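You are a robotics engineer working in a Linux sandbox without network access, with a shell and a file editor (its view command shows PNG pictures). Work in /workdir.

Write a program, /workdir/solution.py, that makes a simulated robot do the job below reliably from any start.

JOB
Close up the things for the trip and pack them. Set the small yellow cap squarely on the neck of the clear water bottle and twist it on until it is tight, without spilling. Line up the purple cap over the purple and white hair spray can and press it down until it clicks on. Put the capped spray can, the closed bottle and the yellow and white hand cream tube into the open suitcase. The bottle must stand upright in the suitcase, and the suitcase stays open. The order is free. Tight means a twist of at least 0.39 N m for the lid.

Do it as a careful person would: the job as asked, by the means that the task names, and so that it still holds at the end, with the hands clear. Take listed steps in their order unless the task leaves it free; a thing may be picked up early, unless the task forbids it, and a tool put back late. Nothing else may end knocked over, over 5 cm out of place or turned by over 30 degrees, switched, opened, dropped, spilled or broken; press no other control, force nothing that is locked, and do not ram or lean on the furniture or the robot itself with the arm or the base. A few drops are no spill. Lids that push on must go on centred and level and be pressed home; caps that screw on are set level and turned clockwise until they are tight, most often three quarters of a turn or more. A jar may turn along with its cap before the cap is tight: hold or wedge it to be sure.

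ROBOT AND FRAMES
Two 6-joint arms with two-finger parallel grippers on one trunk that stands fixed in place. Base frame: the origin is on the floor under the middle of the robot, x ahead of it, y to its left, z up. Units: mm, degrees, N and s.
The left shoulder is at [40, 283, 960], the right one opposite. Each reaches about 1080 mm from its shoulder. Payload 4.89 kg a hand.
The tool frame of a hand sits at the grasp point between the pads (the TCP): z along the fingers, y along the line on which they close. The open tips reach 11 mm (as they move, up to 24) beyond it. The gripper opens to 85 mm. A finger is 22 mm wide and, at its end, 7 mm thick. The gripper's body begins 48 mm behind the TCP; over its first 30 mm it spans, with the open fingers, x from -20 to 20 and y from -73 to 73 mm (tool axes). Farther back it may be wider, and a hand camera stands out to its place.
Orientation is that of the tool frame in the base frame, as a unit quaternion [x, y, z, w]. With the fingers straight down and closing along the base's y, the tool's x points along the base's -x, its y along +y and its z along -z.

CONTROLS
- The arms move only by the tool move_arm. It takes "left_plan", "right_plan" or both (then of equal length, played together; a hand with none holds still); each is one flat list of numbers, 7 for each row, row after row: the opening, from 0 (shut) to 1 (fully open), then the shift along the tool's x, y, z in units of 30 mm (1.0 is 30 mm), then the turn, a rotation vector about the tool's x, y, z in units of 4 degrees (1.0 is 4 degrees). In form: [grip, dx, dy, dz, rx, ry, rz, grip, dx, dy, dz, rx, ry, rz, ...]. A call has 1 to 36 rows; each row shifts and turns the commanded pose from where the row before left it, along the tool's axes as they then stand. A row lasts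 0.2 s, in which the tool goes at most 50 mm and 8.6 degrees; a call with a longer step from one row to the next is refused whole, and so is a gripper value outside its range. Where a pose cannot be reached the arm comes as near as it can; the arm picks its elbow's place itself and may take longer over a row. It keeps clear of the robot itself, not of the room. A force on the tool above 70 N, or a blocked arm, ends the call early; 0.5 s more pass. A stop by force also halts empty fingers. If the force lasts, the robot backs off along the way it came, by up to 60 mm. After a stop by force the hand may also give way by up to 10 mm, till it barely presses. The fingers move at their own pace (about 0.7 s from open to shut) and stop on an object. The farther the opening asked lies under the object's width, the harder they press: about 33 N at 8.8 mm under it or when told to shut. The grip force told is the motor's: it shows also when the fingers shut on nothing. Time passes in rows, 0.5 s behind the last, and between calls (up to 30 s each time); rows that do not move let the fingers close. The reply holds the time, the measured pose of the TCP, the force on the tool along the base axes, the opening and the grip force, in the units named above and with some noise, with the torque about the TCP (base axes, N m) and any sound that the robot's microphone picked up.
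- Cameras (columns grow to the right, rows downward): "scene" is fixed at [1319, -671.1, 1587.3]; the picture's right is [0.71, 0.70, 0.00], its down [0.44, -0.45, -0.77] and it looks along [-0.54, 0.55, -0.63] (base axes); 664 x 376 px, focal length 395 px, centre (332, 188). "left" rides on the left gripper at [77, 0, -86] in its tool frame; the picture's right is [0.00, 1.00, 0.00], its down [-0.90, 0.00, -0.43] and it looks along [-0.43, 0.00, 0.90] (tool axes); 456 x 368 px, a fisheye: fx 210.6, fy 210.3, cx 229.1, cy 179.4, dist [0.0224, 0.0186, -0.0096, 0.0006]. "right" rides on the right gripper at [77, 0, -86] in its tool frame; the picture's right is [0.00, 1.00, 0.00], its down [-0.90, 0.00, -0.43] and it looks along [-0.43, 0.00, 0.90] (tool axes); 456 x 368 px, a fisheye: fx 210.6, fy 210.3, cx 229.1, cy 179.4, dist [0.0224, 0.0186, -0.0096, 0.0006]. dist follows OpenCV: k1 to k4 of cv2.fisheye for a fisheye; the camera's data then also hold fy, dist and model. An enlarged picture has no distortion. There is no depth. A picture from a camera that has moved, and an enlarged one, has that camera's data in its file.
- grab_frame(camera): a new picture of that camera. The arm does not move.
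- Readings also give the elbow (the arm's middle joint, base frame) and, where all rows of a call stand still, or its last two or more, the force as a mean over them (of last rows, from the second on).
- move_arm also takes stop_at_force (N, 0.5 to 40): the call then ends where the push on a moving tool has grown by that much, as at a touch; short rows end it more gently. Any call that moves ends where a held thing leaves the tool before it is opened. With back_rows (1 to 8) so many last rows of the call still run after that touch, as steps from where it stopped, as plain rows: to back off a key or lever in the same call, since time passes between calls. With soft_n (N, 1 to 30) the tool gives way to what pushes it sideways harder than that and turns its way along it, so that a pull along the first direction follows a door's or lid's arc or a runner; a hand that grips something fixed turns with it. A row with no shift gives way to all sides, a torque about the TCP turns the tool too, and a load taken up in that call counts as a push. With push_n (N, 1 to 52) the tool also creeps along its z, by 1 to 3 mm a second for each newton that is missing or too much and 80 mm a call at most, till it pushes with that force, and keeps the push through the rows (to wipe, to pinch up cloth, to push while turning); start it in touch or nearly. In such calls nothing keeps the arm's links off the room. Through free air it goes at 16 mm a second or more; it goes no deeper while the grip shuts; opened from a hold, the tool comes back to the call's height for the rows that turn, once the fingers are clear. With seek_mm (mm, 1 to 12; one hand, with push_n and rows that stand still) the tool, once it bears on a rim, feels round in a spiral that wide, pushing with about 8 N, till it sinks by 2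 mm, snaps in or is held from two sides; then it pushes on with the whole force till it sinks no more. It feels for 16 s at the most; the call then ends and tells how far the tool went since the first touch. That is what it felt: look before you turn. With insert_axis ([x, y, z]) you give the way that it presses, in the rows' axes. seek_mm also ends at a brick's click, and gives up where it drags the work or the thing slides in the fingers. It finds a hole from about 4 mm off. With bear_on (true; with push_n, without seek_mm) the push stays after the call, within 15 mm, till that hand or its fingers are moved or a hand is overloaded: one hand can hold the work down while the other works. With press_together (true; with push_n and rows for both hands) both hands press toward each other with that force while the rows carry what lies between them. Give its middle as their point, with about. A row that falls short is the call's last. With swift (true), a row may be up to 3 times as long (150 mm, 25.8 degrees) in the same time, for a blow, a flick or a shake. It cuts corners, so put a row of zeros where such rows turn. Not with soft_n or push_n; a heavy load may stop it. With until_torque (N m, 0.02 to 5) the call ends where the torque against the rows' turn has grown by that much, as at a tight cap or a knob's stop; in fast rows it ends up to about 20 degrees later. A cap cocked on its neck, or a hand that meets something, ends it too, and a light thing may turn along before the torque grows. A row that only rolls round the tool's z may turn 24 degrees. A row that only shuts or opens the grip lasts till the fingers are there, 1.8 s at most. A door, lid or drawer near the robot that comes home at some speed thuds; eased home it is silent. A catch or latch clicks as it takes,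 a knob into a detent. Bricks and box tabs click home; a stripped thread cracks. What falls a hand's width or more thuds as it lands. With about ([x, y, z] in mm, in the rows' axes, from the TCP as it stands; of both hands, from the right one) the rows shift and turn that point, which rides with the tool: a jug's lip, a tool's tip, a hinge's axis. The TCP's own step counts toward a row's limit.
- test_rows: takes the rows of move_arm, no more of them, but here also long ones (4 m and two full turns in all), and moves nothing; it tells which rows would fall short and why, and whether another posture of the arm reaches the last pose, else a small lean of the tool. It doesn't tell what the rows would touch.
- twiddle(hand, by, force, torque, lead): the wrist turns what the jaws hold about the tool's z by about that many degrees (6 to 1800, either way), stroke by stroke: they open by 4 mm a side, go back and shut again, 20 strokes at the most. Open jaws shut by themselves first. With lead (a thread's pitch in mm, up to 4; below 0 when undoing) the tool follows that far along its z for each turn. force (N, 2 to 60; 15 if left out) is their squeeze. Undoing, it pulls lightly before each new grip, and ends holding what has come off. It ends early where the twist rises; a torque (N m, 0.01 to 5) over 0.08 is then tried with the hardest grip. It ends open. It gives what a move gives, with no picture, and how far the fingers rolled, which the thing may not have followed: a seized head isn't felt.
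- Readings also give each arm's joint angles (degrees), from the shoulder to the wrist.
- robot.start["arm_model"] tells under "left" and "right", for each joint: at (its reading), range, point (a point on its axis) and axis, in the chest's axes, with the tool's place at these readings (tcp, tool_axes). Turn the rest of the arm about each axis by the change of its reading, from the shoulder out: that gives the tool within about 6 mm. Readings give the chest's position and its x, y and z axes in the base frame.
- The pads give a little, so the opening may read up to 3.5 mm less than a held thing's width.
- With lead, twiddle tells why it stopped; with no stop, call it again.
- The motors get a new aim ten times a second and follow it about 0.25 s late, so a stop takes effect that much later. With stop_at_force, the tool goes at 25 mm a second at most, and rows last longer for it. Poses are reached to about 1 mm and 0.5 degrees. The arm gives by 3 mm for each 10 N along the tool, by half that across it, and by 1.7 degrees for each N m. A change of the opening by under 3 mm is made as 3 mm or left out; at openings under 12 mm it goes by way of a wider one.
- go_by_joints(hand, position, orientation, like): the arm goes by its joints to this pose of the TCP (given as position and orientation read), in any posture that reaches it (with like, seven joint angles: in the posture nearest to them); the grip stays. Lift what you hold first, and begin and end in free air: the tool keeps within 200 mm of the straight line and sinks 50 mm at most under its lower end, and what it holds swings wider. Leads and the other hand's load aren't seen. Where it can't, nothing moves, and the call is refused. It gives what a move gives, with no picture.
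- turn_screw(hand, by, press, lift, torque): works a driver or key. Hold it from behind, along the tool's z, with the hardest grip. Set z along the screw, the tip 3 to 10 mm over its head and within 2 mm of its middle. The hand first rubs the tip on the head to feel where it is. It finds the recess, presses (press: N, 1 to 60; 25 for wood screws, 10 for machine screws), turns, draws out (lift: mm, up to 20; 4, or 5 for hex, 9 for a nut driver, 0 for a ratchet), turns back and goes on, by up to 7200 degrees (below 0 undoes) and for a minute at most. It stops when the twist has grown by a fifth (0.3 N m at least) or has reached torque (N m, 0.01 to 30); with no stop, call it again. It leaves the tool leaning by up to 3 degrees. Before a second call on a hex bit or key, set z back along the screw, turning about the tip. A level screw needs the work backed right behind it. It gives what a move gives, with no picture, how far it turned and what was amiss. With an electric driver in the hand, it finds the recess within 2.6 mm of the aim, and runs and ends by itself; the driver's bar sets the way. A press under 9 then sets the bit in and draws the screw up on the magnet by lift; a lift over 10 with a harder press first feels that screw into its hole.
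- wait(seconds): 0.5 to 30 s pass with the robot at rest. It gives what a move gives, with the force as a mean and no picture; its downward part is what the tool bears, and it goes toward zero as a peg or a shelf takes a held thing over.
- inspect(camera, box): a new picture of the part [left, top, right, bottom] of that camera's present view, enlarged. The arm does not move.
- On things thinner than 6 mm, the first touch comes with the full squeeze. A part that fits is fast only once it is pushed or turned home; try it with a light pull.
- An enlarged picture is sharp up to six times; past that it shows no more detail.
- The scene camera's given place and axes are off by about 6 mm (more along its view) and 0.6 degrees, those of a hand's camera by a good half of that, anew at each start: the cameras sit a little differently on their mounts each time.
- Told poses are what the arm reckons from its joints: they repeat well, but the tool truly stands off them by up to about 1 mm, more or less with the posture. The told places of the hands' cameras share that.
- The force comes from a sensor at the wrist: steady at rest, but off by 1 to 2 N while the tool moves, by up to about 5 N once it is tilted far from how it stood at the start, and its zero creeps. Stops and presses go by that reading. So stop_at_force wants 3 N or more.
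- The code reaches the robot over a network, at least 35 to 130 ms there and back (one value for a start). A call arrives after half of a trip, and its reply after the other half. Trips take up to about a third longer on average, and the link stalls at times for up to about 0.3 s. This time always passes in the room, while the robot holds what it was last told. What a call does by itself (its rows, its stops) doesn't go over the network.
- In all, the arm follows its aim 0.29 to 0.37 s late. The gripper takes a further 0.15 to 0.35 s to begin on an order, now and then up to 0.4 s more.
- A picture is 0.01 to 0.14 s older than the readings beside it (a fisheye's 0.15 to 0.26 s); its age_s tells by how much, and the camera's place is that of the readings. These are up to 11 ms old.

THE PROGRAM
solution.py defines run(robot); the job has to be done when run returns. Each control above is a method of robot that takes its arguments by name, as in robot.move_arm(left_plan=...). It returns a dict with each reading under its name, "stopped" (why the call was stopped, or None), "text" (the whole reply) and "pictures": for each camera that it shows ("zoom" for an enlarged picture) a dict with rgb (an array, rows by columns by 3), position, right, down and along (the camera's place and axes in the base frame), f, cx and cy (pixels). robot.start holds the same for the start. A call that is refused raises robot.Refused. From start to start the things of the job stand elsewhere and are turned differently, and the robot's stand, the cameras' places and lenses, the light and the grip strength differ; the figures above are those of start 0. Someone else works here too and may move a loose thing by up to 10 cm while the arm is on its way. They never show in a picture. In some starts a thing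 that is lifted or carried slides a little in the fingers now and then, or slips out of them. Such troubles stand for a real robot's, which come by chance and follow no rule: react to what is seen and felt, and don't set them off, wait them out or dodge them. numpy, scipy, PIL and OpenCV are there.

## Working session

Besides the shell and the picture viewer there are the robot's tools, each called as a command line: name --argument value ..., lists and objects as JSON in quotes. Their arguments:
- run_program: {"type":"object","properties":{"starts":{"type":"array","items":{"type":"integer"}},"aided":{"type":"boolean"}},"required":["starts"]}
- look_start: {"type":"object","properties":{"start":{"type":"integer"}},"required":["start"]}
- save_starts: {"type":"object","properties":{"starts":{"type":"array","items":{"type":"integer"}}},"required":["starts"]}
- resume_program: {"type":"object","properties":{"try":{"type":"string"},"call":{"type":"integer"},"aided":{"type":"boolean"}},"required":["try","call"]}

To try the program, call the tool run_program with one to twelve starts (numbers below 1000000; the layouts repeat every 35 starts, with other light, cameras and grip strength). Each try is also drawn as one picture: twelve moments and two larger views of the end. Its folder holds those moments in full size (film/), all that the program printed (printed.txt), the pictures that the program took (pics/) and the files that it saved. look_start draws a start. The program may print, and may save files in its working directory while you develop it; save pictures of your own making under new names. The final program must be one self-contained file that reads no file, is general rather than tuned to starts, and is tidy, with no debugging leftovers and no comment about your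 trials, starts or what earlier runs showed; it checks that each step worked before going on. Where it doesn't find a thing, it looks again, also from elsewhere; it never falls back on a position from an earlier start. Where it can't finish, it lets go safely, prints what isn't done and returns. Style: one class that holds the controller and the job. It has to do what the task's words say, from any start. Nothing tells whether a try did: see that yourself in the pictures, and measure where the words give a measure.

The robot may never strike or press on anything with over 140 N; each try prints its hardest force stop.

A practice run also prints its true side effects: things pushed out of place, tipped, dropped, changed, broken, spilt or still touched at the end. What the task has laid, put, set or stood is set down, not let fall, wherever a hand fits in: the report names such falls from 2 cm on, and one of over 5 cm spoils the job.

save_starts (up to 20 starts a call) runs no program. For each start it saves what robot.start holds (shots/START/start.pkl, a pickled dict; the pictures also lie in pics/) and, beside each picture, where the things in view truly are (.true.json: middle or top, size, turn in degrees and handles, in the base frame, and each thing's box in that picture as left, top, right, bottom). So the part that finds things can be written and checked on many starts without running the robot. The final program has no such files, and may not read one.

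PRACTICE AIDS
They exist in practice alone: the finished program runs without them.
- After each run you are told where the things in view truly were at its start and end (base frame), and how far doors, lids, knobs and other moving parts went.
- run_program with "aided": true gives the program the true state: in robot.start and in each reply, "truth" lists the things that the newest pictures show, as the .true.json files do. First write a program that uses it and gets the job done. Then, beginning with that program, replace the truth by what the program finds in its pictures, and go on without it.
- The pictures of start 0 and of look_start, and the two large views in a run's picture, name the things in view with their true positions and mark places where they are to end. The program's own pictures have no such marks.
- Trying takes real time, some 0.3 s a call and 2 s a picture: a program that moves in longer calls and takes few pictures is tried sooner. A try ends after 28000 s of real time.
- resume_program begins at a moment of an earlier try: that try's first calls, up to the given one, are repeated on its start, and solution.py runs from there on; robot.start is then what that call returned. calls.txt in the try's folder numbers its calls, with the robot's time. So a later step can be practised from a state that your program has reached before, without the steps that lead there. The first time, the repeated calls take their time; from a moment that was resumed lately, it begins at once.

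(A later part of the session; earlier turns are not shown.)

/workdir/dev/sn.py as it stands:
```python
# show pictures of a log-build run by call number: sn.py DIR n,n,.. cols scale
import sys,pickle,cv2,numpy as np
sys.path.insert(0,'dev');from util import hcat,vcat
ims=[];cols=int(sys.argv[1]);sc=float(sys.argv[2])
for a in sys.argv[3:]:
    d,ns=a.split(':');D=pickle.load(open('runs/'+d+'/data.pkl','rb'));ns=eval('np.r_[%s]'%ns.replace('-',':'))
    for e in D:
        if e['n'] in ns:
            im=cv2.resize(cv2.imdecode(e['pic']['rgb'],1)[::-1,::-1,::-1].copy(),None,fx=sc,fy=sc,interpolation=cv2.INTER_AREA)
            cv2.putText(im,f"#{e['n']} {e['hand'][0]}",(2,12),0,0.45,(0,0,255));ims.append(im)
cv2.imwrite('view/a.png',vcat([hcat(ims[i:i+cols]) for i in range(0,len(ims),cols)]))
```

```bash
cd /workdir && cat src/c_vision.py
```

```text
    # ------------------------------------------------------------------ taking pictures

    def measure_camera(self, hand):
        """The hand camera's lens, its place and axes in the tool frame, and the colour cast it gives the table."""
        picture = self.robot.start["pictures"][hand]
        position, rotation = self.measured(hand)
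        view = self.as_view(picture, (0, 0))
        table = self.project(view, grid(np.arange(670.0, 800, 8), np.arange(-400.0, 300, 8), [TABLE]))
        tones = self.sample(view, "", np.float32(table[None]), 1.0)[0]
        cast = np.median(tones[tones[:, 2] > 0, :2], 0) - WOOD
        return Record(lens=picture, position=rotation.inv().apply(view.position - position),
                      axes=rotation.inv().apply(view.axes), shift=np.zeros(3), cast=cast)

    def project(self, view, points):
        """Pixel places (column, row) of points in a view."""
        x, y, z = np.moveaxis((points - view.position) @ view.axes.T, -1, 0)
        lens = view.lens
        if lens.get("model") == "fisheye":
            aside = np.hypot(x, y) + 1e-9
            angle = np.arctan2(aside, z)
            scale = angle * np.polyval([*lens["dist"][::-1], 1.0], angle ** 2) / aside
        else:
            scale = 1.0 / np.maximum(z, 1.0)
        return np.stack([lens["cx"] + lens["f"] * x * scale, lens["cy"] + lens.get("fy", lens["f"]) * y * scale], -1)

    def snap(self, hand, points=None):
        """A list with this hand's view, whole or enlarged round the points; empty if it is washed out."""
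        camera = self.cameras[hand]
        position, rotation = self.measured(hand)
        if points is None:
            picture = self.robot.grab_frame(camera=hand)["pictures"][hand]
        else:
            pixels = self.project(camera, rotation.inv().apply(points - position))
            size = np.array(camera.lens["rgb"].shape[1::-1])
            low = np.clip(pixels.min(0), (30, 0), size - (70, 40))
            high = np.clip(pixels.max(0), low + 40, size - (30, 0))
            picture = self.robot.inspect(camera=hand, box=[int(edge) for edge in (*low, *high)])["pictures"]["zoom"]
        if np.median(picture["rgb"].min(-1)) > 235:
            return []
        view = self.as_view(picture, camera.cast)
        view.hand, view.rotation = hand, rotation
        view.position += rotation.apply(camera.shift)
        view.fingers = self.hand_balls(self.gape(hand))[:12]
        view.fingers[:, :3] = position + rotation.apply(view.fingers[:, :3])
        return [view]

    def as_view(self, picture, cast):
        """A picture with its pixels as hue, saturation and lightness, and as tones for finding edges."""
        rgb = cv2.GaussianBlur(picture["rgb"].astype(np.float32), (0, 0), 0.6) + 6
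        red, blue = (np.log(rgb[..., channel] / rgb[..., 1]) - float(off) for channel, off in zip((0, 2), cast))
        light = rgb.max(-1)
        return Record(lens=picture, position=np.array(picture["position"], float), maps={},
                      axes=np.array([picture[name] for name in ("right", "down", "along")]),
                      hue=np.degrees(np.arctan2(blue, red)), saturation=np.hypot(red, blue),
                      light=light / np.percentile(light, 85), tones=np.dstack([red, blue, 0.5 * np.log(light)]))

    def surroundings(self, thing, spare, low=0.0):
        """Points that enclose the thing from this height up, with so much to spare."""
        ends = thing.foot + np.outer([low, self.length(thing)], thing.axis)
        return (ends[:, None] + (self.radius(thing) + spare) * np.r_[np.eye(3), -np.eye(3)]).reshape(-1, 3)

    def look_round(self, high=False):
        """Views of the whole table from both hands, at rest or raised over its middle."""
        views = []
        for hand in sorted(SIDE, key=lambda hand: self.pose[hand][2]):
            self.rest(hand)
        for hand in SIDE:
            self.go_to(hand, self.lookout(hand) if high else self.rest_pose(hand))
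            for span in ((-480, 60), (0, 520)):
                views += self.snap(hand, grid((570, 950), span, (TABLE, TABLE + 130)))
            views += self.snap(hand)
            self.rest(hand)
        return views

    def look_down_on(self, point, tilt=0.0, earlier=()):
        """Views of a point from each hand that can come over it: near this tilt, and away from earlier views."""
        views = []
        for hand in SIDE:
            ways = grid(self.facing(hand, point) + np.arange(-100, 101, 25), (0, 15, 30, 45, 60))
            poses = backed_off(np.column_stack([np.tile(point, (len(ways), 1)), ways]), 330)
            poses = poses[self.clearance(hand, poses, self.gape(hand)) > 25]
            eyes = self.carried(poses, self.cameras[hand].position[None])[:, 0]
            likeness = sum(np.maximum(150 - np.linalg.norm(eyes - view.position, axis=1), 0) for view in earlier)
            for pose in poses[np.argsort(np.abs(poses[:, 4] - tilt) + likeness, kind="stable")[:2]]:
                way = self.find_way(hand, pose, attempts=1)
                if way is not None:
                    self.move(hand, way)
                    views += self.snap(hand, point + 170 * level(np.arange(0, 360, 45))) + self.snap(hand)
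                    self.rest(hand)
                    break
        return views

    # ------------------------------------------------------------------ matching looks to pictures

    def colour_map(self, view, colours, blur):
        """How much each pixel has one of these colours (with none, its tones), blurred by so many pixels."""
        if not colours and (colours, blur) not in view.maps:
            view.maps[colours, blur] = cv2.GaussianBlur(view.tones, (0, 0), blur)
        if (colours, blur) not in view.maps:
            total = np.zeros_like(view.hue)
            for colour in colours.split():
                hue, tolerance, least, most = COLOURS[colour]
                total += (ramp(tolerance - np.abs(wrap(view.hue - hue)), 12)
                          * ramp(view.saturation - least, 0.5 * abs(least)) * ramp(most - view.saturation, 0.5 * most)
                          * ramp(view.light - (0.5 if colour == "white" else 0.15), 0.15))
            view.maps[colours, blur] = cv2.GaussianBlur(np.minimum(total, 1), (0, 0), blur)
        return view.maps[colours, blur]

    def blur(self, view, points, grain):
        """The blur in pixels, out of a few steps, that goes with a grain in mm at these rows of points."""
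        distance = np.linalg.norm(points[:, 0].mean(0) - view.position)
        return 1.3 ** round(np.log(max(0.6 * grain * view.lens["f"] / distance, 0.5)) / np.log(1.3))

    def sample(self, view, colours, pixels, blur):
        return cv2.remap(self.colour_map(view, colours, blur), pixels, None, cv2.INTER_LINEAR)

    def colours_at(self, view, colours, points, grain):
        """How much the view has these colours at rows of points, seen with a blur of grain mm."""
        return self.sample(view, colours, np.float32(self.project(view, points)), self.blur(view, points, grain))

    def parts(self, look):
        """The parts of a look, with the centres and half sizes of their cross-sections."""
        if look in FIXTURES:
            rods = [(colours, np.insert(ends, 1, 0, 1), radius) for colours, *ends, radius in FIXTURES[look]]
            return [Record(colours=colours, weight=1, need=0.15, halves=np.full((2, 3), radius),
                           centres=ends + 0.7 * radius * unit(ends - ends[::-1])) for colours, ends, radius in rods]
        return [Record(colours=colours, weight=weight, need=need, centres=np.outer([cut[0] for cut in cuts], UP),
                       halves=np.array([[*cut[1:], 0] for cut in cuts]))
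                for colours, weight, need, *cuts in LOOKS[look]]

    def outline(self, centres, halves, eyes, count):
        """Points round a part's outline as each eye sees it, and their normals."""
        axis, radius = unit(centres[-1] - centres[0]), halves[:, :2].mean()
        heights = (centres - centres[0]) @ axis
        corners = np.cumsum([0, 2.5 * radius, heights[-1], 2.5 * radius, heights[-1]])
        steps = (np.arange(count) + 0.5) / count * corners[-1]
        height = np.interp(steps, corners, [0, 0, heights[-1], heights[-1], 0])
        side = np.interp(steps, corners, [-1, 1, 1, -1, -1])
        half = np.column_stack([np.interp(height, heights, sizes) for sizes in halves.T])

        way = (eyes - centres[0])[:, None]
        above = way @ axis - height
        ahead = way - (way @ axis)[..., None] * axis
        distance = np.linalg.norm(ahead, axis=-1)
        graze = np.arccos(np.minimum(radius / distance, 1))
        angle = np.where((above > 0) == (height > 0), np.pi - side * (np.pi - graze), side * graze)[..., None]
        outward = np.cos(angle) * unit(ahead) + np.sin(angle) * np.cross(axis, unit(ahead))
        lean = (np.abs(side) < 1) * np.sign(above) * (radius - distance * np.cos(angle[..., 0]))
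        normals = unit(np.abs(above)[..., None] * outward + lean[..., None] * axis)
        return centres[0] + np.outer(height, axis) + half * unit(half * outward), normals

    def frames(self, places, lying=None):
        """Origins and axes for places (x, y, yaw, scale); lying is a fallen thing's half length and radius."""
        origins = np.column_stack([places[:, :2], np.full(len(places), TABLE)])
        if self.case:
            origins[:, 2] += CASE.floor * self.over_case(origins)
        ahead, aside = level(places[:, 2]), level(places[:, 2] + 90.0)
        axes = [ahead, aside, np.broadcast_to(UP, ahead.shape)]
        if lying:
            origins, axes = origins - lying[0] * ahead + lying[1] * UP, np.roll(axes, -1, 0)
        return origins[:, None], np.stack(axes, 1)

    def blot_out(self, views, name):
        """Note for each view which pixels show neither the fingers nor a known thing other than this."""
        known = [self.balls(thing.name, thing.foot, thing.axis) + (0, 0, 0, 3) for thing in self.obstacles(name)]
        known += [np.linspace((*start, radius), (*end, radius), 6) for start, end, radius in self.rods]
        for view in views:
            balls = np.concatenate([view.fingers, *known])
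            way = balls[:, :3] - view.position
            sizes = balls[:, 3] * view.lens["f"] / np.linalg.norm(way, axis=1)
            ahead = unit(way) @ view.axes[2] > 0.3
            view.clear = np.ones_like(view.hue)
            for pixel, size in zip(self.project(view, balls[ahead, :3]), sizes[ahead]):
                cv2.circle(view.clear, (round(pixel[0]), round(pixel[1])), round(size), 0, -1)

    def in_the_open(self, view, points, pixels):
        """Which points lie in the clear part of the view, and not behind the suitcase's wall."""
        clear = cv2.remap(view.clear, pixels, None, cv2.INTER_NEAREST)
        if not self.case:
            return clear
        way = view.position - points
        share = np.clip((TABLE + CASE.rim - points[..., 2:]) / np.maximum(way[..., 2:], 1), 0, 1)
        return clear * (~self.over_case(points, -4) | self.over_case(points + share * way))

    def match(self, views, look, lying, grain, count, places, edges=0.4, strict="all"):
        """For each place, how much more each part's colours show inside its outline than just outside.

        edges is the weight given to any sharp change across the outline, whatever the colours.  The
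        score fades if a part lacks its colours; strict tells which parts count so: "all", "seen" or none.
        """
        origins, axes = self.frames(places, lying)
        parts = [part for part in self.parts(look) if part.weight or strict == "all"]
        sums = np.zeros((4, len(parts), len(places)))
        for view, (index, part) in product(views, enumerate(parts)):
            middle = part.centres.mean(0)
            pixels = self.project(view, origins[:, 0] + middle @ axes)
            shown = np.flatnonzero(((pixels > 0) & (pixels < view.hue.shape[::-1])).all(1))
            if not len(shown):
                continue
            origin, frame = origins[shown], axes[shown]
            eyes = ((view.position - origin) @ frame.transpose(0, 2, 1))[:, 0]
            points, normals = self.outline(part.centres, part.halves, eyes, count)
            points = (points - middle) * places[shown, 3:, None]
            rings = [points - 0.6 * grain * normals, points + 0.6 * grain * normals, points * (0.5, 0.5, 0.75)]
            spots = origin + (middle + np.concatenate(rings, 1)) @ frame
            pixels = np.float32(self.project(view, spots))
            weights = self.in_the_open(view, spots, pixels).reshape(len(shown), 3, count) / count
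            blur = self.blur(view, spots, grain)
            inside, outside, core = np.split(self.sample(view, part.colours, pixels, blur), 3, 1)
            found = (1 - edges) * (inside - outside)
            if edges:
                inside, outside = np.split(self.sample(view, "", pixels[:, :2 * count], blur), 2, 1)
                step = np.linalg.norm(inside - outside, axis=-1)
                found += edges * step / (step + 0.2)
            on_outline = weights[:, :2].min(1)
            for row, values in enumerate((on_outline * found, on_outline, weights[:, 2] * core, weights[:, 2])):
                sums[row, index, shown] += values.sum(1)
        enough, needs = 0.7 * len(views) ** 0.75, np.array([[part.need] for part in parts])
        if strict == "seen":
            sums[2] += needs * np.maximum(enough - sums[3], 0)
        contrast, present = sums[::2] / np.maximum(sums[1::2], enough)
        wanting = np.minimum((present + 1e-6) / (needs + 1e-6), 1).min(0) ** {"all": 1, "seen": 0.5, None: 0}[strict]
        return wanting * np.average(contrast, 0, [part.weight for part in parts])

    def case_patches(self, spacing):
        """Patches of the suitcase that have a colour or must lack it: (colours, weight, points, normal)."""
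        def patch(origin, first, second, firsts, seconds):
            spots = grid(firsts, seconds)
            return origin + spots[:, :1] * first + spots[:, 1:] * second

        def span(half, middle=0.0):
            return middle + np.linspace(-half, half, 2 + int(2 * half / spacing))

        x, y = np.eye(3)[:2]
        (deep, wide), rim, long = CASE.outer, CASE.rim, CASE.lid_length / 2
        outward, _, upward = self.lid_axes()
        lid = CASE.hinge * x + rim * UP + long * upward
        patches = []
        for middle, along, half, normal in ((rim * UP, x, deep, UP), (lid, upward, long, -outward)):
            for weight, margin in ((1, -18), (-1, 6)):
                edge = np.r_[patch(middle, along, y, span(half + margin), (-wide - margin, wide + margin)),
                             patch(middle, along, y, (-half - margin, half + margin), span(wide + margin))]
                patches.append(("mauve", weight, edge, normal))
            patches.append(("mauve", 0.5, patch(middle, along, y, span(half / 2), span(wide / 2)), normal))
< truncated lines 246-277 >
...len(seeds), -1)
            order = np.argsort(-scores.max(1))[:(2 * len(seeds) + 2) // 3]
            seeds, offsets = trials[order, scores.argmax(1)[order]], 0.65 * offsets
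        return seeds[0], scores.max()

    def peaks(self, score, places, count):
        """The best places, no two of them alike."""
        scores = np.concatenate([score(chunk) for chunk in np.array_split(places, 1 + len(places) // 4000)])
        chosen = []
        while len(chosen) < count and np.isfinite(scores.max()):
            chosen.append(places[scores.argmax()])
            apart = places - chosen[-1]
            scores[(np.hypot(apart[:, 0], apart[:, 1]) < 30) & (np.abs(wrap(apart[:, 2])) < 25)] = -np.inf
        return np.array(chosen)

    def locate(self, views, look, spots, grain, lying=None, known=None, scaling=0.0):
        """The place near one of the spots where a look fits best; a known place is favoured.

        Its score tells how plainly the thing shows there, its fit how exactly the outline agrees.
        """
        self.blot_out(views, look.split()[-1])
        match = partial(self.match, views, look, lying)
        yaws = np.arange(0, 360, 30) if lying or look in FIXTURES else (0, 60, 120) if look == "tube" else (0,)
        step = np.array([0.8 * grain, 0.8 * grain, 15 * (len(yaws) > 1), scaling])
        places = np.column_stack([np.repeat(spots[:, :2], len(yaws), 0), grid(range(len(spots)), yaws, [1])[:, 1:]])
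        seeds = self.peaks(partial(match, grain, 16, edges=0), places, 6)
        place, score = max((self.climb(partial(match, grain / 2, 40), seed[None], step, 5) for seed in seeds),
                           key=lambda fit: fit[1])
        if known is not None:
            nearby, nearby_score = self.climb(partial(match, grain / 2, 40, strict="seen"), known[None], step, 5)
            if 1.1 * nearby_score >= score:
                place, score = nearby, nearby_score
        pixel = max(np.linalg.norm(view.position - (*place[:2], TABLE)) / view.lens["f"] for view in views)
        fine = partial(match, np.clip(pixel, 0.8, 3), 100, edges=0.6, strict=None)
        place, fit = self.climb(fine, place[None], step / 4, 7)
        for view in views:
            view.maps.clear()
        return place, score, fit

    # ------------------------------------------------------------------ finding things

    def around(self, point, span, spacing):
        steps = np.arange(-span, span + 1, spacing)
        return point * (1, 1, 0) + grid(steps, steps, [TABLE])

    def whole_table(self, spacing):
        return grid(np.arange(480.0, 1280, spacing), np.arange(-760.0, 700, spacing), [TABLE])

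    def within_reach(self, spots):
        return (spots[:, 0] < 1000) & (np.abs(spots[:, 1]) < 560)

    def look_of(self, name):
        return ("closed " if name in self.covered else "") + name

    def find(self, views, thing, spots, grain, upright):
        """The thing as it fits the views best on one of the spots, with the score of that fit."""
        lying = None if upright else (self.length(thing) / 2, SHAPES[thing.name][0][2])
        spots = spots[self.gap_to_room(spots + 12 * UP, thing.name) > self.radius(thing) - 12]
        known = None
        if thing.foot is not None and self.lying(thing) != upright:
            known = np.array([*self.middle(thing)[:2], thing.yaw, 1.0])
        place, score, fit = self.locate(views, self.look_of(thing.name), spots, grain, lying, known)
        origins, axes = self.frames(place[None], lying)
        return Record(name=thing.name, foot=origins[0, 0], axis=axes[0, 2], yaw=place[2], score=score, fit=fit)

    def find_any_way(self, views, thing, spots, grain):
        """The thing standing or fallen, whichever fits better.  A cap looks much alike both ways."""
        standing = self.find(views, thing, spots, grain, True)
        fallen = self.find(views, thing, spots[::2], 1.3 * grain, False)
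        doubtful = thing.name in COVERS.values() and fallen.fit < 1.15 * standing.fit
        return fallen if fallen.score > 1.1 * standing.score and not doubtful else standing

    def track(self, views, thing, slack=0.0):
        """Tells whether the thing is still about where it was, and if so corrects errors over slack mm."""
        if views:
            found = self.find(views, thing, self.around(self.middle(thing), 108, 12), 8, not self.lying(thing))
            if self.upturned(thing):
                self.turn_ends(found)
            if found.score < FAINT or np.linalg.norm(found.foot - thing.foot) > MOVED:
                return False
            if np.linalg.norm(self.middle(found) - self.middle(thing)) >= slack:
                vars(thing).update(vars(found))
        return True

    def sight(self, hand, thing, earlier=()):
        """Check from close by that a thing is in its place, and refine that with the earlier views.

        An alarm is not heeded where the looks from elsewhere have twice shown it to be false.
        """
        views = self.snap(hand, self.surroundings(thing, 22))
        if self.track(views, thing):
            if views and thing.name in COVERS.values():
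                self.check_rest(views, thing)
            if views and earlier:
                self.track(views + earlier, thing)
            return views
        self.alarms.append((thing.name, thing.foot))
        if sum(name == thing.name and np.linalg.norm(foot - thing.foot) < 10 for name, foot in self.alarms) < 3:
            raise RuntimeError(f"the {thing.name} is not where it was")
        return []

    def check_rest(self, views, cover):
        """Check whether a cap stands or lies on its side, and which end is up."""
        other = self.find(views, cover, self.around(self.middle(cover), 24, 6), 6, self.lying(cover))
        if other.fit > 1.15 * cover.fit:
            vars(cover).update(vars(other))
            raise RuntimeError(f"the {cover.name} does not rest as it seemed to")
        from_above = unit(views[0].position - self.middle(cover))[2] > 0.77
        if from_above and not self.lying(cover) and self.hollow(views[0], cover) != self.upturned(cover):
            self.turn_ends(cover)
            raise RuntimeError(f"the {cover.name} lies the other way up")

    def hollow(self, view, cover):
        """Whether a cap has its open end up: that shows a bright rim round a darker inside."""
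        radii = self.radius(cover) * np.linspace(0.6, 1.02, 22)
        top = self.middle(cover) + self.length(cover) / 2 * UP
        pixels = np.float32(self.project(view, top + radii[:, None] * level(np.arange(0, 360, 10))[:, None]))
        light = cv2.remap(view.light, pixels, None, cv2.INTER_LINEAR)
        own = self.sample(view, self.parts(cover.name)[0].colours, pixels, 0.5) > 0.6
        return np.median((light * own)[:, 11:].max(1) / light[:, :14].min(1)) > 1.4

    def sight_top(self, hand, body):
        """Where the neck of the bottle or the can is, seen past the cap in the hand."""
        views = self.snap(hand, self.surroundings(body, 8, self.length(body) - 25))
        if not views:
            return body.foot
        place, score, _ = self.locate(views, "top of " + body.name, self.around(body.foot, 12, 3), 2.5)
        if score < FAINT:
            raise RuntimeError(f"the top of the {body.name} is not where it was")
        return np.array([*place[:2], body.foot[2]])

    def calibrate(self, hand):
        """Find how far the camera sits off its told place, from two opposite looks down on a cap."""
        covers = [self.things[name] for name in ("lid", "cap") if name in self.things]
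        plans = ((cover, self.plan_opposite_looks(hand, cover, rise))
                 for rise, cover in product((BACK_OFF, 130, 180, 240), covers))
        for cover, poses in islice((plan for plan in plans if plan[1] is not None), 2):
            if self.compare_looks(hand, cover, poses):
                self.calibrated.add(hand)
                break
        self.rest(hand)

    def compare_looks(self, hand, cover, poses):
        """Correct the camera's place and the cap's from looks at these poses; tells whether they agreed."""
        height = TABLE + self.parts(cover.name)[0].centres.mean(0)[2]
        turns, seen = [], []
        for pose in poses:
            self.go_to(hand, pose)
            views = self.snap(hand, self.surroundings(cover, 22))
            if not views:
                return False
            place, score, _ = self.locate(views, cover.name, self.around(cover.foot, 28, 4), 3, scaling=0.04)
            if score < PLAIN:
                return False
            eye = views[0].position
            seen.append(eye + ((*place[:2], height) - eye) / place[3] - height * UP)
            turns.append(np.column_stack([-views[0].rotation.as_matrix(), np.eye(3)[:, :2]]))
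        solved = np.linalg.lstsq(np.concatenate(turns), np.concatenate(seen), rcond=None)[0]
        if (abs(seen[0][2] - seen[1][2]) > 7 or np.linalg.norm(solved[:2]) > 12
                or np.linalg.norm(solved[3:] - cover.foot[:2]) > MOVED):
            return False
        self.cameras[hand].shift += solved[:3]
        cover.foot = np.array([*solved[3:], TABLE])
        return True

    def find_case(self, views):
        if self.case:
            place = np.array([*self.case.centre[:2], self.case.yaw])
        else:
            wide = [view for view in views if "model" in view.lens]
            places = grid(np.arange(750.0, 1300, 25), np.arange(-550.0, 551, 25), np.arange(-180.0, 180, 10))
            seeds = self.peaks(partial(self.match_case, wide, 18), places, 30)
            place, _ = self.climb(partial(self.match_case, wide, 10), seeds, (14, 14, 4), 6)
        place, score = self.climb(partial(self.match_case, views, 5), place[None], (6, 6, 1.5), 7)
        if score < FAINT:
            raise RuntimeError("cannot see the suitcase")
        self.case = Record(centre=np.array([*place[:2], TABLE]), yaw=place[2])

    def note_fixtures(self, views):
        """Note what else stands about, if it shows in these views and is not yet known."""
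        spots = self.whole_table(28)
        for name in [name for name in FIXTURES if name not in self.fixtures]:
            free = ~self.over_case(spots, 30) & (self.gap_to_room(spots + 30 * UP) > 30)
            place, score, _ = self.locate(views, name, spots[free], 14)
            origins, axes = self.frames(place[None])
            if score >= FAINT:
                self.fixtures.add(name)
                self.rods += [(*(origins[0] + np.insert(ends, 1, 0, 1) @ axes[0]), radius)
                              for _, *ends, radius in FIXTURES[name]]

    def note_bare_table(self, views):
        spots = self.whole_table(28)
        spots = spots[self.within_reach(spots) & ~self.over_case(spots, 30)]
        rings = spots[:, None] + np.r_[[[0, 0, 0]], 55 * level(np.arange(0, 360, 45))]
        wood = np.percentile([self.colours_at(view, "wood", rings, 14) for view in views], 80, axis=0)
        self.bare_table = spots[wood.min(1) > 0.5]

    def survey(self):
        """Find everything, the most telling things first, then calibrate both cameras."""
        views = self.look_round() + self.look_round(high=True)
        self.find_case(views)
        spots = self.whole_table(14)
        for thing in self.missing():
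            if thing.name == "can":
                self.note_fixtures(views)
            found = self.find(views, thing, spots[self.within_reach(spots)], 9, True)
            if found.score >= PLAIN:
                self.things[thing.name] = found
        for side in (-1, 1):
            if len(self.fixtures) < len(FIXTURES):   # the suitcase may hide them
                self.note_fixtures(self.look_down_on(self.case.centre + (0, side * 380, 120), 30) or views)
        self.note_bare_table(views)
        self.seek(views, self.missing())
        for hand in SIDE:
            self.calibrate(hand)
        for view in views:
            view.position += view.rotation.apply(self.cameras[view.hand].shift)
        self.find_case(views)
        for thing in self.things.values():
            self.track(views, thing)

    def missing(self):
        used = [COVERS[name] for name in self.covered]
        return [Record(name=name, foot=None) for name in SHAPES if name not in self.things and name not in used]

    def confirm(self, views, guess):
        """The thing, if two looks from different places agree on where it is; else None."""
        for _ in range(2):
            views = self.look_down_on(self.middle(guess), 0 if self.over_case(guess.foot) else 30, views) or views
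            found = self.find_any_way(views, guess, self.around(self.middle(guess), 64, 8), 6)
            if found.score < FAINT:
                break
            if guess.score >= FAINT and np.linalg.norm(self.middle(found) - self.middle(guess)) < 18:
                return found
            guess = found
        return None

    def stood_inside(self, thing):
        return thing.foot is not None and self.over_case(thing.foot) and thing.name not in self.dropped

    def hunt(self, views, thing):
        """Seek a thing, with further looks from elsewhere; one that was stood in the suitcase only there."""
        spots = self.whole_table(14)
        places = [self.case.centre, (700, -250, TABLE), (700, 250, TABLE)]
        if thing.foot is not None:
            places.insert(0, self.middle(thing))
        if self.stood_inside(thing):
            spots, places = spots[self.over_case(spots)], places[:2]
        for place in [None, *places]:
            if place is not None:
                views = self.look_down_on(np.array(place), 15, views) or views
            guess = self.find_any_way(views, thing, spots, 9)
            if guess.score >= 0.7 * FAINT:
                found = self.confirm(views, guess)
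                if found:
                    return found
                spots = spots[np.linalg.norm((spots - self.middle(guess))[:, :2], axis=1) > 40]
        return None

    def seek(self, views, lost):
        """Find lost things again.  One that was stood in the suitcase and shows nowhere is hidden there."""
        for thing in lost:
            self.things.pop(thing.name, None)
        for thing in lost:
            found = self.hunt(views, thing)
            if found or self.stood_inside(thing):
                self.things[thing.name] = found or thing
            if not found:
                print(f"cannot see the {thing.name}")

    def review(self):
        """Make sure where the things are, but for those that were already seen safe in the suitcase."""
        views = self.look_round()
        lost = [thing for name, thing in self.things.items() if name not in self.stowed and not self.track(
            self.look_down_on(self.middle(thing)) if self.packed(name) else views, thing, slack=10)]
        lost += self.missing()
        if lost:
            self.seek(views + self.look_round(high=True), lost)
        self.stowed = {name for name in self.things if self.packed(name)}
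```

```bash
cd /workdir && head -300 src/d_skills.py
```

```text
    # ------------------------------------------------------------------ choosing grasps

    def grasps(self, thing):
        """The ways to take the thing as it rests now; put tells how each sets it down again."""
        if self.upright(thing):
            ways = GRASPS[self.look_of(thing.name)]
        else:
            ways = (LYING_GRASPS if self.lying(thing) else UPTURNED_GRASPS)[thing.name]
        grasps = [Record(name=thing.name, height=height, depth=depth, width=width, tilt=tilt,
                         opening=min(OPEN, max(width + 30, 56)), put=Record(height=height, depth=depth, tilt=tilt))
                  for height, depth, width, tilts in ways for tilt in tilts]
        for grasp in grasps if self.upturned(thing) else ():
            grasp.put.height, grasp.put.tilt = self.radius(thing), grasp.tilt - 90 * np.sign(grasp.tilt)
        return grasps

    def cramped_grasps(self, thing):
        """More ways to take the thing, each setting it down as it rests now."""
        grasps = []
        for (height, depth, width), tilt in product(CRAMPED_GRASPS[thing.name], CRAMPED_TILTS):
            put = Record(height=SHAPES[thing.name][0][2] if self.lying(thing) else height, depth=depth, tilt=tilt)
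            if self.upturned(thing):
                height = self.length(thing) - height
            grasps += [Record(name=thing.name, height=height, depth=depth, width=width, tilt=wrap(tilt + pitch),
                              opening=width + 14, put=put)
                       for pitch in ((90, -90) if self.lying(thing) else (180 * self.upturned(thing),))]
        return grasps

    def as_load(self, grasp):
        """The held thing as balls in the tool frame, with room for a tall one to slide down in the jaws."""
        lean = np.radians(grasp.tilt)
        axis = np.array([-np.sin(lean), 0, -np.cos(lean)])
        balls = self.balls(grasp.name, (0, 0, grasp.depth) - grasp.height * axis, axis)
        if grasp.name in BERTHS:
            balls = np.r_[balls, balls[:1] - (*(SAG * axis), 0)]
        return Record(name=grasp.name, grasp=grasp, balls=balls)

    def grasp_poses(self, hand, grasp, feet, headings, axis=UP):
        """Poses that hold a thing with its foot at these places, one for each foot and heading."""
        feet, headings = np.atleast_2d(feet), np.atleast_1d(headings).astype(float)
        pinch = np.repeat(feet + grasp.height * axis, len(headings), axis=0)
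        headings = self.unwound(hand, pinch, np.tile(headings, len(feet)))
        pitch = np.degrees(np.arctan2(level(headings) @ axis, axis[2]))
        poses = np.column_stack([pinch, headings, wrap(grasp.tilt - pitch)])
        return backed_off(poses, grasp.depth)

    def pick_headings(self, thing):
        """Headings at which the jaws fit the thing, and how far each is askew."""
        if thing.name != "tube" and not self.lying(thing):
            return ALL_ROUND, 0.0
        square, askew = grid((0, 180), (0, 8, -8)).T
        return thing.yaw + 90.0 * self.upright(thing) + square + askew, np.abs(askew)

    def ranked(self, hand, poses, gaps, least, liking=0.0):
        """The poses with enough room, the roomiest and least twisted first; setbacks shake that order."""
        merit = np.minimum(gaps, 35) - 0.04 * np.abs(poses[:, 3] - self.facing(hand, poses)) + liking
        order = np.argsort(-merit - self.random.uniform(0, 3 * min(sum(self.failures.values()), 4), len(merit)))
        return poses[order[gaps[order] >= least]]

    def pick_poses(self, hand, thing, grasp, least, other=None):
        headings, askew = self.pick_headings(thing)
        poses = self.grasp_poses(hand, grasp, thing.foot, headings, thing.axis)
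        gaps = [self.clearance(hand, backed_off(poses, back), grasp.opening, None, thing.name, other)
                for back in (0, BACK_OFF / 2, BACK_OFF)]
        gaps.append(self.clearance(hand, shifted(poses, 30 * UP), grasp.width, None, thing.name, other))
        gaps = np.where(np.abs(poses[:, 4]) <= 75, np.min(gaps, 0), -1)
        return self.ranked(hand, poses, gaps, least, -askew / 2)

    def setting_room(self, hand, grasp, poses, least, rise):
        """Those of the poses that leave room to come down from so high and to draw off, and that room."""
        for height in (0, rise):
            poses = poses[self.posture(hand, shifted(poses, height * UP), grasp.width)[1] >= least]
        load, let_go = self.as_load(grasp), Record(name=grasp.name, balls=np.zeros((0, 4)))
        gaps = np.full(len(poses), np.inf)
        for height, back, held in ((0, 0, load), (0, BACK_OFF, let_go), (0, BACK_OFF / 2, let_go),
                                   (rise / 2, 0, load), (rise, 0, load)):
            if len(poses):
                there = shifted(backed_off(poses, back), height * UP)
                gaps = np.minimum(gaps, self.clearance(hand, there, grasp.width if height else grasp.opening, held))
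                poses, gaps = poses[gaps >= least], gaps[gaps >= least]
        return poses, gaps

    def place_poses(self, hand, grasp, spots, least):
        """Poses that set a held thing down on one of these spots of the table, the best first."""
        poses = self.grasp_poses(hand, grasp.put, spots, ALL_ROUND)
        return self.ranked(hand, *self.setting_room(hand, grasp, poses, least, 30), least)

    def berth_poses(self, hand, thing, grasp, least):
        """Poses that stand it in the suitcase, the best first; the roomiest of a coarse grid are refined."""
        key = (thing.name, hand, grasp.height, grasp.tilt)
        if key not in self.berths:
            half = CASE.inner - self.radius(thing) - 26
            spots = grid(np.linspace(-half[0], half[0], 9), np.linspace(-half[1], half[1], 11), [CASE.floor])
            poses = self.grasp_poses(hand, grasp, self.case.centre + spots @ self.case_axes(), ALL_ROUND)
            poses, gaps = self.setting_room(hand, grasp, poses, 0, CASE.rim + 30)
            for step in (10, 5):
                steps = grid(*[(-step, 0, step)] * 2, [0], (-0.4 * step, 0, 0.4 * step), [0])
                finer = (poses[np.argsort(-gaps)[:6], None] + steps).reshape(-1, 5)
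                finer, more = self.setting_room(hand, grasp, finer, 0, CASE.rim + 30)
                poses, gaps = np.r_[poses, finer], np.r_[gaps, more]
            self.berths[key] = poses, gaps
        poses, gaps = self.berths[key]
        return self.ranked(hand, poses, gaps, least, -0.1 * np.abs(poses[:, 1] - self.case.centre[1] - BERTHS[thing.name]))

    def set_down(self, grasp, pose):
        """The thing as it rests when it is let go at this pose."""
        lean = np.radians(grasp.tilt - pose[4])
        axis = np.sin(lean) * level(pose[3]) + np.cos(lean) * UP
        return Record(name=grasp.name, foot=backed_off(pose, -grasp.depth)[:3] - grasp.height * axis, axis=axis,
                      yaw=pose[3] + 90 if axis[2] > 0.9 else bearing(axis))

    def table_spots(self, thing):
        """Bare places on the table with room for the thing, the nearest first."""
        gaps = np.min([self.gap_to_room(self.bare_table + height * UP, thing.name) for height in (10, 90)], 0)
        spots = self.bare_table[gaps > self.radius(thing) + 35]
        return spots[np.argsort(np.linalg.norm(spots - thing.foot, axis=1))]

    def supposing(self, thing, test, error=0.0):
        """Whether test passes with the thing resting like this, and also so many mm off."""
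        present = self.things[thing.name]
        try:
            for off in np.unique(error * np.r_[[[0, 0, 0]], level(np.array([0, 120, 240]))], axis=0):
                self.things[thing.name] = Record(**{**vars(thing), "foot": thing.foot + off})
                if not test(self.things[thing.name]):
                    return False
            return True
        finally:
            self.things[thing.name] = present

    def joined(self, hand, grasp, picks, places):
        """A plan from one of the best pick poses to one of the best place poses, or None."""
        for pick, place in zip(list(picks[:1]) * 2 + list(picks[1:3]), places[::max(1, len(places) // 12)]):
            way = self.route(hand, shifted(pick, 30 * UP), shifted(place, 30 * UP), grasp.width, self.as_load(grasp))
            if way is not None:
                return Record(hand=hand, grasp=grasp, pick=pick, place=place, way=way)
        return None

    def plan_packing(self, thing):
        """One hand's way to take the thing into the suitcase, or None."""
        for least in (24, 16, self.margin):
            for grasp in self.grasps(thing):
                for hand in ("right", "left"):
                    picks = self.pick_poses(hand, thing, grasp, least)
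                    plan = len(picks) and self.joined(hand, grasp, picks, self.berth_poses(hand, thing, grasp, least))
                    if plan:
                        return plan
        return None

    def ways_to_take(self, thing, least=None, cramped=False):
        ways = ((hand, grasp, self.pick_poses(hand, thing, grasp, least or self.margin))
                for grasp in (self.cramped_grasps if cramped else self.grasps)(thing) for hand in SIDE)
        return list(islice((way for way in ways if len(way[2])), 5))

    def plan_shift(self, thing, wanted):
        """A way to set the thing down on a place of the table that wanted accepts, or None."""
        sliding = thing.name == "bottle" and thing.name not in self.covered and self.upright(thing)
        cramped = not self.ways_to_take(thing)
        spots = self.table_spots(thing)
        verdicts = {}
        for error, least in ((8, 20), (8, self.margin), (0, self.margin)):
            ways = self.ways_to_take(thing, least, cramped)
            for (index, spot), (hand, grasp, picks) in product(enumerate(spots), ways):
                if verdicts.get((index, error, None)) is False:
                    continue
                for place in self.place_poses(hand, grasp, spot, least)[:4]:
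                    there = self.set_down(grasp, place)
                    ends = there.foot + np.outer([0, self.length(there)], there.axis)
                    if KDTree(self.bare_table[:, :2]).query(ends[:, :2])[0].max() > 45:
                        continue
                    key = (index, error, round(there.yaw) if thing.name == "tube" or self.lying(there) else None)
                    if key not in verdicts:
                        verdicts[key] = self.supposing(there, wanted, error)
                    plan = verdicts[key] and (self.slid if sliding else self.joined)(hand, grasp, picks, [place])
                    if plan:
                        return plan
        return None

    def slid(self, hand, grasp, picks, places):
        """Like joined, but straight and just over the table, so that the open bottle cannot fall."""
        for pick in picks[:6]:
            poses = shifted(self.between(pick, places[0]), 8 * UP)
            gaps = self.clearance(hand, poses, grasp.width, self.as_load(grasp))
            if gaps.min() >= min(self.margin, gaps[0] - 1):
                return Record(hand=hand, grasp=grasp, pick=pick, place=places[0], sliding=True)
        return None

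    # ------------------------------------------------------------------ taking and setting down

    def close_in(self, hand, thing, grasp, pose):
        """Bring the open jaws round the thing, looking at it once more on the way."""
        self.set_jaws(hand, grasp.opening)
        near = backed_off(pose)
        high = shifted(near, max(TABLE + self.length(thing) + 130 - near[2], 60) * UP)
        high[4] -= np.clip(high[4] - 20, 0, 25)
        views = []
        if self.clearance(hand, self.between(high, near), grasp.opening).min() >= self.margin:
            self.travel(hand, high)
            views = self.sight(hand, thing)
            self.move(hand, near, stop_at_force=15)
        self.go_to(hand, near)
        self.sight(hand, thing, views)
        heading = min(self.pick_headings(thing)[0], key=lambda heading: abs(wrap(heading - pose[3])))
        pose = self.grasp_poses(hand, grasp, thing.foot, heading, thing.axis)[0]
        way = np.r_[self.between(near, backed_off(pose)), self.between(backed_off(pose), pose)]
        if self.clearance(hand, way, grasp.opening, None, thing.name).min() < 3:
            raise RuntimeError(f"no room to take the {thing.name}")
        self.move(hand, [backed_off(pose, BACK_OFF - 10), pose], pace=16, stop_at_force=15)

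    def clasp(self, hand, grasp):
        width = self.set_jaws(hand, 0)
        if not max(grasp.width - 9, 1.5) < width < grasp.width + 9:
            raise RuntimeError(f"the jaws missed the {grasp.name}")
        self.load[hand] = self.as_load(grasp)
        self.load[hand].origin = self.pose[hand]

    def holds(self, hand):
        return self.reading[hand + "_gripper_width"] > max(self.load[hand].grasp.width - 14, 1.0)

    def check_hold(self, hand):
        if not self.holds(hand):
            raise RuntimeError(f"the {self.load[hand].grasp.name} slipped out")

    def let_go(self, hand):
        """Open the jaws and draw them off the thing."""
        grasp, self.load[hand] = self.load[hand].grasp, None
        self.set_jaws(hand, grasp.opening)
        self.move(hand, backed_off(self.pose[hand]), pace=18)

    def carry_out(self, plan):
        hand, grasp, thing = plan.hand, plan.grasp, self.things[plan.grasp.name]
        self.close_in(hand, thing, grasp, plan.pick)
        self.clasp(hand, grasp)
        rise = 8 if hasattr(plan, "sliding") else 30
        self.move(hand, shifted(self.pose[hand], rise * UP), pace=8)
        self.check_hold(hand)
        if hasattr(plan, "sliding"):
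            self.move(hand, shifted(plan.place, rise * UP), pace=10)
        else:
            self.travel(hand, shifted(plan.place, rise * UP), plan.way)
        self.check_hold(hand)
        if not self.lower(hand, rise + 15).stopped:
            raise RuntimeError(f"found nothing to stand the {thing.name} on")
        self.things[thing.name] = self.set_down(grasp, plan.place)
        self.dropped.discard(thing.name)
        self.let_go(hand)

    # ------------------------------------------------------------------ putting caps on

    def plan_opposite_looks(self, hand, cover, rise):
        """Two poses over a cap, half a turn apart with a free sweep between them, or None."""
        for first in (90, 60, 120, 30, 150, 0) if self.upright(cover) else ():
            pose = self.grasp_poses(hand, self.grasps(cover)[0], cover.foot + rise * UP,
                                    self.facing(hand, cover.foot) + first)[0]
            poses = self.between(pose, pose - (0, 0, 0, 180, 0))
            if self.clearance(hand, poses, self.gape(hand)).min() >= self.margin + 10:
                return poses[[0, -1]]
        return None

    def plan_fetch(self, hand, cover):
        """How to take a cap from straight above, or None."""
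        if not self.upright(cover):
            return None
        grasp = self.grasps(cover)[0]
        poses = self.pick_poses(hand, cover, grasp, self.margin + 2)
        return Record(hand=hand, grasp=grasp, pose=poses[0]) if len(poses) else None

    def fetch(self, cover, plan):
        """Take a cap centred in the jaws; tells how far its lower edge lies under the TCP."""
        hand, grasp = plan.hand, plan.grasp
        if hand not in self.calibrated:
            self.calibrate(hand)
        self.close_in(hand, cover, grasp, plan.pose)
        self.settle(hand, self.pose[hand])
        self.clasp(hand, grasp)
        overhang = self.measured(hand)[0][2] - cover.foot[2]
        self.move(hand, shifted(self.pose[hand], 45 * UP), pace=12)
        self.check_hold(hand)
        return overhang

    def plan_approach(self, hand, body, cover, seat, top, other=None, sweep=0.0):
        """How to come down on the body with the cap in hand, after a look past the cap; or None.

        seat and top are the heights of the cap's edge when home and of the body's highest part;
        sweep is the turn about the tool that must be free once the cap is down.
        """
        grasp = self.grasps(Record(name=cover, axis=UP))[0]
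        load = self.as_load(grasp)
        turns = [sweep / 2] if sweep else [0, 30, -30, 60, -60, 90, -90, 130, -130]
        for pose in self.grasp_poses(hand, grasp, body.foot + seat * UP, self.facing(hand, body.foot) + np.array(turns)):
            look = shifted(pose, (top - seat + 45) * UP + 28 * level(pose[3]))
            last = pose - (0, 0, 0, sweep, 0)
            poses = np.r_[self.between(look, pose), self.between(pose, last), backed_off(np.array([pose, last]))]
            if self.clearance(hand, poses, grasp.opening, load, body.name, other).min() >= self.margin + 2:
                return Record(hand=hand, look=look, sweep=sweep)
        return None

    def line_up(self, body, plan, height):
        """Bring the held cap exactly over the body, with the TCP at this height."""
        self.travel(plan.hand, plan.look)
        self.check_hold(plan.hand)
        body.foot = self.sight_top(plan.hand, body)
```

```bash
cd /workdir && tail -n +301 src/d_skills.py
```

```text
        self.move(plan.hand, [*body.foot[:2], height + 15, *plan.look[3:]], pace=15)
        self.settle(plan.hand, np.array([*body.foot[:2], height, *plan.look[3:]]))
        self.check_hold(plan.hand)

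    def plan_screwing(self, bottle):
        """A hold for the left hand that leaves the right one room to turn the lid, or None."""
        if not self.upright(bottle):
            return None
        for sweep in (320, 200):
            if not self.plan_approach("right", bottle, "lid", LID_ON_THREAD, NECK_TOP, None, sweep):
                continue
            for grasp in self.grasps(bottle):
                for pose in self.pick_poses("left", bottle, grasp, self.margin + 4)[:4]:
                    approach = self.plan_approach("right", bottle, "lid", LID_ON_THREAD, NECK_TOP,
                                                  (pose, grasp.width), sweep)
                    if approach:
                        return Record(grasp=grasp, hold=pose, approach=approach)
        return None

    def twist(self):
        """The twist with which the right hand turns clockwise."""
        return self.reading["right_ft_torque"][2]

    def regrip(self, heading):
        """Let go of the lid, turn back to this heading and take it anew."""
        pose = self.pose["right"].copy()
        pose[3:] = heading, 0.0
        self.set_jaws("right", 46)
        self.settle("right", pose)
        if self.set_jaws("right", 0) < 26:
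            raise RuntimeError("lost the lid on the bottle")

    def screw_down(self, sweep):
        """Turn the lid clockwise, stroke by stroke, until it is tight; tells the twist reached."""
        zero, turned, first = self.twist(), 0.0, self.pose["right"][3]
        for _ in range(7):
            rows = [[0, 0, 0, 0, 0, 8]] * int(min(sweep - 32, 288) // 8)
            stopped = self.send("right", rows, push_n=10, until_torque=0.25).stopped
            if stopped and "torque" not in stopped:
                raise RuntimeError(f"the right arm stopped: {stopped}")
            stroke = first - self.pose["right"][3]
            if stopped and turned + stroke < 120:   # the lid is cocked: turn it back to let it settle
                self.move("right", [*self.pose["right"][:3], first + 15, 0])
                continue
            turned += stroke
            twists = [0.0]
            while stopped and max(twists) < TIGHT + 0.1 and len(twists) < 9:
                self.send("right", [[0, 0, 0, 0, 0, 2.5], [0] * 6, [0] * 6])
                twists.append(self.twist() - zero)
            if max(twists) >= TIGHT:
                return max(twists)
            self.regrip(first)
        raise RuntimeError("the lid does not get tight")

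    def seat_lid(self, overhang):
        """Lower the lid on the neck, and feel for the thread if it lands on the rim."""
        def above_thread():
            return self.pose["right"][2] - overhang - TABLE - LID_ON_THREAD

        self.lower("right", 20, force=5)
        for _ in range(2):
            if above_thread() > 2.5:
                self.send("right", [[0] * 6] * 2, push_n=10, seek_mm=5)
        if not -5 < above_thread() < 2.5:
            raise RuntimeError("the lid does not sit on the neck")

    def leave_on(self, hand, body):
        """Note that the cap in this hand now belongs to the body."""
        del self.things[self.load[hand].name]
        self.load[hand].origin = None
        self.covered.add(body.name)

    def close_bottle(self, plan, fetch):
        bottle = self.things["bottle"]
        overhang = self.fetch(self.things["lid"], fetch)
        self.travel("right", shifted(plan.approach.look, 40 * UP))
        self.close_in("left", bottle, plan.grasp, plan.hold)
        self.clasp("left", plan.grasp)
        self.load["left"] = Record(name=None, grasp=plan.grasp, balls=np.zeros((0, 4)), origin=None)
        self.line_up(bottle, plan.approach, TABLE + NECK_TOP + overhang + 6)
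        self.seat_lid(overhang)
        self.leave_on("right", bottle)
        print(f"the lid is tight with a twist of {self.screw_down(plan.approach.sweep):.2f} N m")
        self.closed.add("bottle")
        self.let_go("right")
        self.rest("right")
        self.let_go("left")

    def plan_capping(self, hand, can):
        return self.upright(can) and self.plan_approach(hand, can, "cap", CAP_SEATED, BUTTON_TOP)

    def cap_can(self, approach, fetch):
        can, hand = self.things["can"], fetch.hand
        overhang = self.fetch(self.things["cap"], fetch)
        self.line_up(can, approach, TABLE + BUTTON_TOP + overhang + 5)
        heard = self.slip_over(hand, overhang)
        self.leave_on(hand, can)
        self.let_go(hand)
        if "snap" in heard:
            self.closed.add("can")
        else:
            self.press_home(approach)

    def slip_over(self, hand, overhang):
        """Lower the cap over the can, a little further aside each time it lands on the rim; tells what was heard."""
        above = self.pose[hand]
        for aside in [np.zeros(3), *(3.5 * level(above[3] + np.array([90, -90, 0, 180])))]:
            if aside.any():
                self.move(hand, [*self.pose[hand][:2], *above[2:]], pace=8)
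                self.settle(hand, shifted(above, aside))
            heard = self.lower(hand, BUTTON_TOP - CAP_SEATED + 12, force=5, pace=3).text
            self.check_hold(hand)
            if self.pose[hand][2] - overhang - TABLE < CAP_SEATED + 7:
                return heard
        raise RuntimeError("the cap does not go over the can")

    def press_home(self, approach):
        """Press on the cap with the finger tips, ever harder, until it clicks on."""
        can, hand = self.things["can"], approach.hand
        self.travel(hand, approach.look)
        self.sight(hand, can)
        self.set_jaws(hand, 14)
        over = np.array([*can.foot[:2], TABLE + self.length(can) + tip_reach(14) + 10, *approach.look[3:]])
        self.move(hand, [shifted(over, 25 * UP), over], pace=16)
        heard = self.lower(hand, 16).text
        for force in (20, 32, 48):
            if "snap" not in heard:
                heard += self.send(hand, [[0] * 6] * 6, push_n=force).text
        if "snap" in heard:
            self.closed.add("can")
        self.opening[hand] = 30.0
        self.move(hand, shifted(self.pose[hand], 50 * UP), pace=18)
        if "can" not in self.closed:
            raise RuntimeError("the cap did not click")

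    # ------------------------------------------------------------------ the job

    def packed(self, name):
        thing = self.things.get(name)
        return thing and self.over_case(self.middle(thing)) and (name != "bottle" or self.upright(thing))

    def open_steps(self):
        """What can be done next: its wording, how it is done, and the planner for each thing it needs."""
        self.berths = {}
        steps = [Record(wording=f"pack the {name}", action=self.carry_out, needs={name: self.plan_packing})
                 for name in BERTHS if (name == "tube" or name in self.closed)
                 and (not self.packed(name) or name in self.dropped and self.plan_packing(self.things[name]))]
        for hand in SIDE:
            needs = {"can": partial(self.plan_capping, hand)}
            if "can" not in self.covered:
                steps.append(Record(wording="put the cap on the can", action=self.cap_can,
                                    needs={**needs, "cap": partial(self.plan_fetch, hand)}))
            elif "can" not in self.closed:
                steps.append(Record(wording="press the cap home", action=self.press_home, needs=needs))
        if "bottle" not in self.covered:
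            steps.append(Record(wording="screw the lid on the bottle", action=self.close_bottle,
                                needs={"bottle": self.plan_screwing, "lid": partial(self.plan_fetch, "right")}))
        return [step for step in steps if all(name in self.things for name in step.needs)]

    def options(self, steps):
        """The steps that can be begun, then moves that make one possible, each as (wording, action)."""
        for step in steps:
            plans = {name: planner(self.things[name]) for name, planner in step.needs.items()}
            step.unmet = [name for name, plan in plans.items() if not plan]
            if not step.unmet:
                yield step.wording, partial(step.action, *plans.values())
        wants = [(step, self.things[name]) for step in steps for name in step.unmet]
        wants.sort(key=lambda want: (self.upright(want[1]), len(want[0].unmet)))
        for step, thing in wants:
            needed = [thing.name] + [name for name in step.needs if name not in step.unmet]
            if not self.upturned(thing):
                yield from self.shifting(thing, lambda _: all(step.needs[name](self.things[name]) for name in needed))
            if not (self.upright(thing) and self.ways_to_take(thing)):
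                yield from self.shifting(thing, self.ways_to_take)
        for _, stuck in wants:
            for thing in self.neighbours(stuck):
                yield from self.shifting(thing, lambda there: np.linalg.norm(there.foot - stuck.foot) > 200)

    def shifting(self, thing, wanted):
        wording = f"move the {thing.name} to a better place"
        plan = self.failures[wording] < PATIENCE and self.plan_shift(thing, wanted)
        return [(wording, partial(self.carry_out, plan))] if plan else []

    def neighbours(self, thing):
        """The other things of the job that stand close to this one, the nearest first."""
        apart = {name: np.linalg.norm(other.foot - thing.foot) for name, other in self.things.items()
                 if name != thing.name and not self.packed(name)}
        return [self.things[name] for name in sorted(apart, key=apart.get) if apart[name] < 190]

    def recover(self):
        """Clear the hands that carry nothing, then put back what the others carry, and bring both to rest."""
        self.reading = self.robot.wait(seconds=1.5)   # jaws that have lost their hold shut meanwhile
        carrying = [hand for hand in SIDE if self.carries(hand)]
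        actions = [(self.lift_clear, hand) for hand in carrying]
        actions += product((self.draw_off,), [hand for hand in ("right", "left") if hand not in carrying])
        actions += product((self.rest,), [hand for hand in ("right", "left") if hand not in carrying])
        actions += product((self.put_back, self.draw_off, self.rest), carrying)
        for action, hand in actions:
            try:
                action(hand)
            except (RuntimeError, self.robot.Refused) as trouble:
                print(f"trouble in clearing the {hand} hand: {trouble}")

    def carries(self, hand):
        return self.load[hand] and self.load[hand].origin is not None and self.holds(hand)

    def lift_clear(self, hand):
        self.move(hand, shifted(self.pose[hand], 25 * UP), pace=8)

    def put_back(self, hand):
        """Stand the carried thing where it came from, else on some other bare place."""
        self.check_hold(hand)
        load = self.load[hand]
        thing = self.things[load.name]
        spare = self.place_poses(hand, load.grasp, self.table_spots(thing)[:40], self.margin)
        for place in [load.origin, *spare[:60:10]]:
            above = shifted(place, 30 * UP)
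            way = self.find_way(hand, above)
            if way is not None:
                self.move(hand, way)
                self.check_hold(hand)
                if place is not load.origin:
                    self.things[thing.name] = self.set_down(load.grasp, place)
                break
        self.lower(hand, self.pose[hand][2] - TABLE)

    def draw_off(self, hand):
        load = self.load[hand]
        if load and load.origin is not None and not self.holds(hand):
            self.stowed.clear()
            self.dropped.add(load.name)
            self.things[load.name].foot = np.array([*self.pose[hand][:2], TABLE])
        if load:
            self.let_go(hand)
        elif self.clearance(hand, self.pose[hand], OPEN)[0] < self.margin:
            self.set_jaws(hand, max(self.opening[hand], 60))
            self.move(hand, backed_off(self.pose[hand], 50), pace=18)

    def run(self):
        begun = Counter()
        for _ in range(36):
            wording = "look over the table"
            try:
                (self.review if self.things else self.survey)()
                steps = [step for step in self.open_steps() if self.failures[step.wording] < PATIENCE]
                if not steps:
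                    break
                wording = "plan the next step"
                option = next(self.options(sorted(steps, key=lambda step: self.failures[step.wording])), None)
                if not option:
                    raise RuntimeError("found no way to go on")
                wording, action = option
                print("next:", wording)
                begun[wording] += 1
                action()
            except (RuntimeError, self.robot.Refused) as trouble:
                print(f"could not {wording}: {trouble}")
                self.failures[wording] += PATIENCE // 2 if "passed its limit" in str(trouble) else 1
                self.recover()
                if max(self.failures["look over the table"], self.failures["plan the next step"]) > 3:
                    break
            if wording == "plan the next step" or begun[wording] - self.failures[wording] > 2:
                self.margin = max(self.margin - 3, 4)   # room is scarce: make do with less
        self.recover()
        undone = [f"close the {name}" for name in COVERS if name not in self.closed]
        undone += [f"pack the {name}" for name in BERTHS if not self.packed(name)]
        print("not done: " + ", ".join(undone) if undone else "the job is done")


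def run(robot):
    Packer(robot).run()
```

```bash
cd /workdir && python3 dev/sn.py 2 0.8 034_start16:129,155
```

```text
(no output)
```

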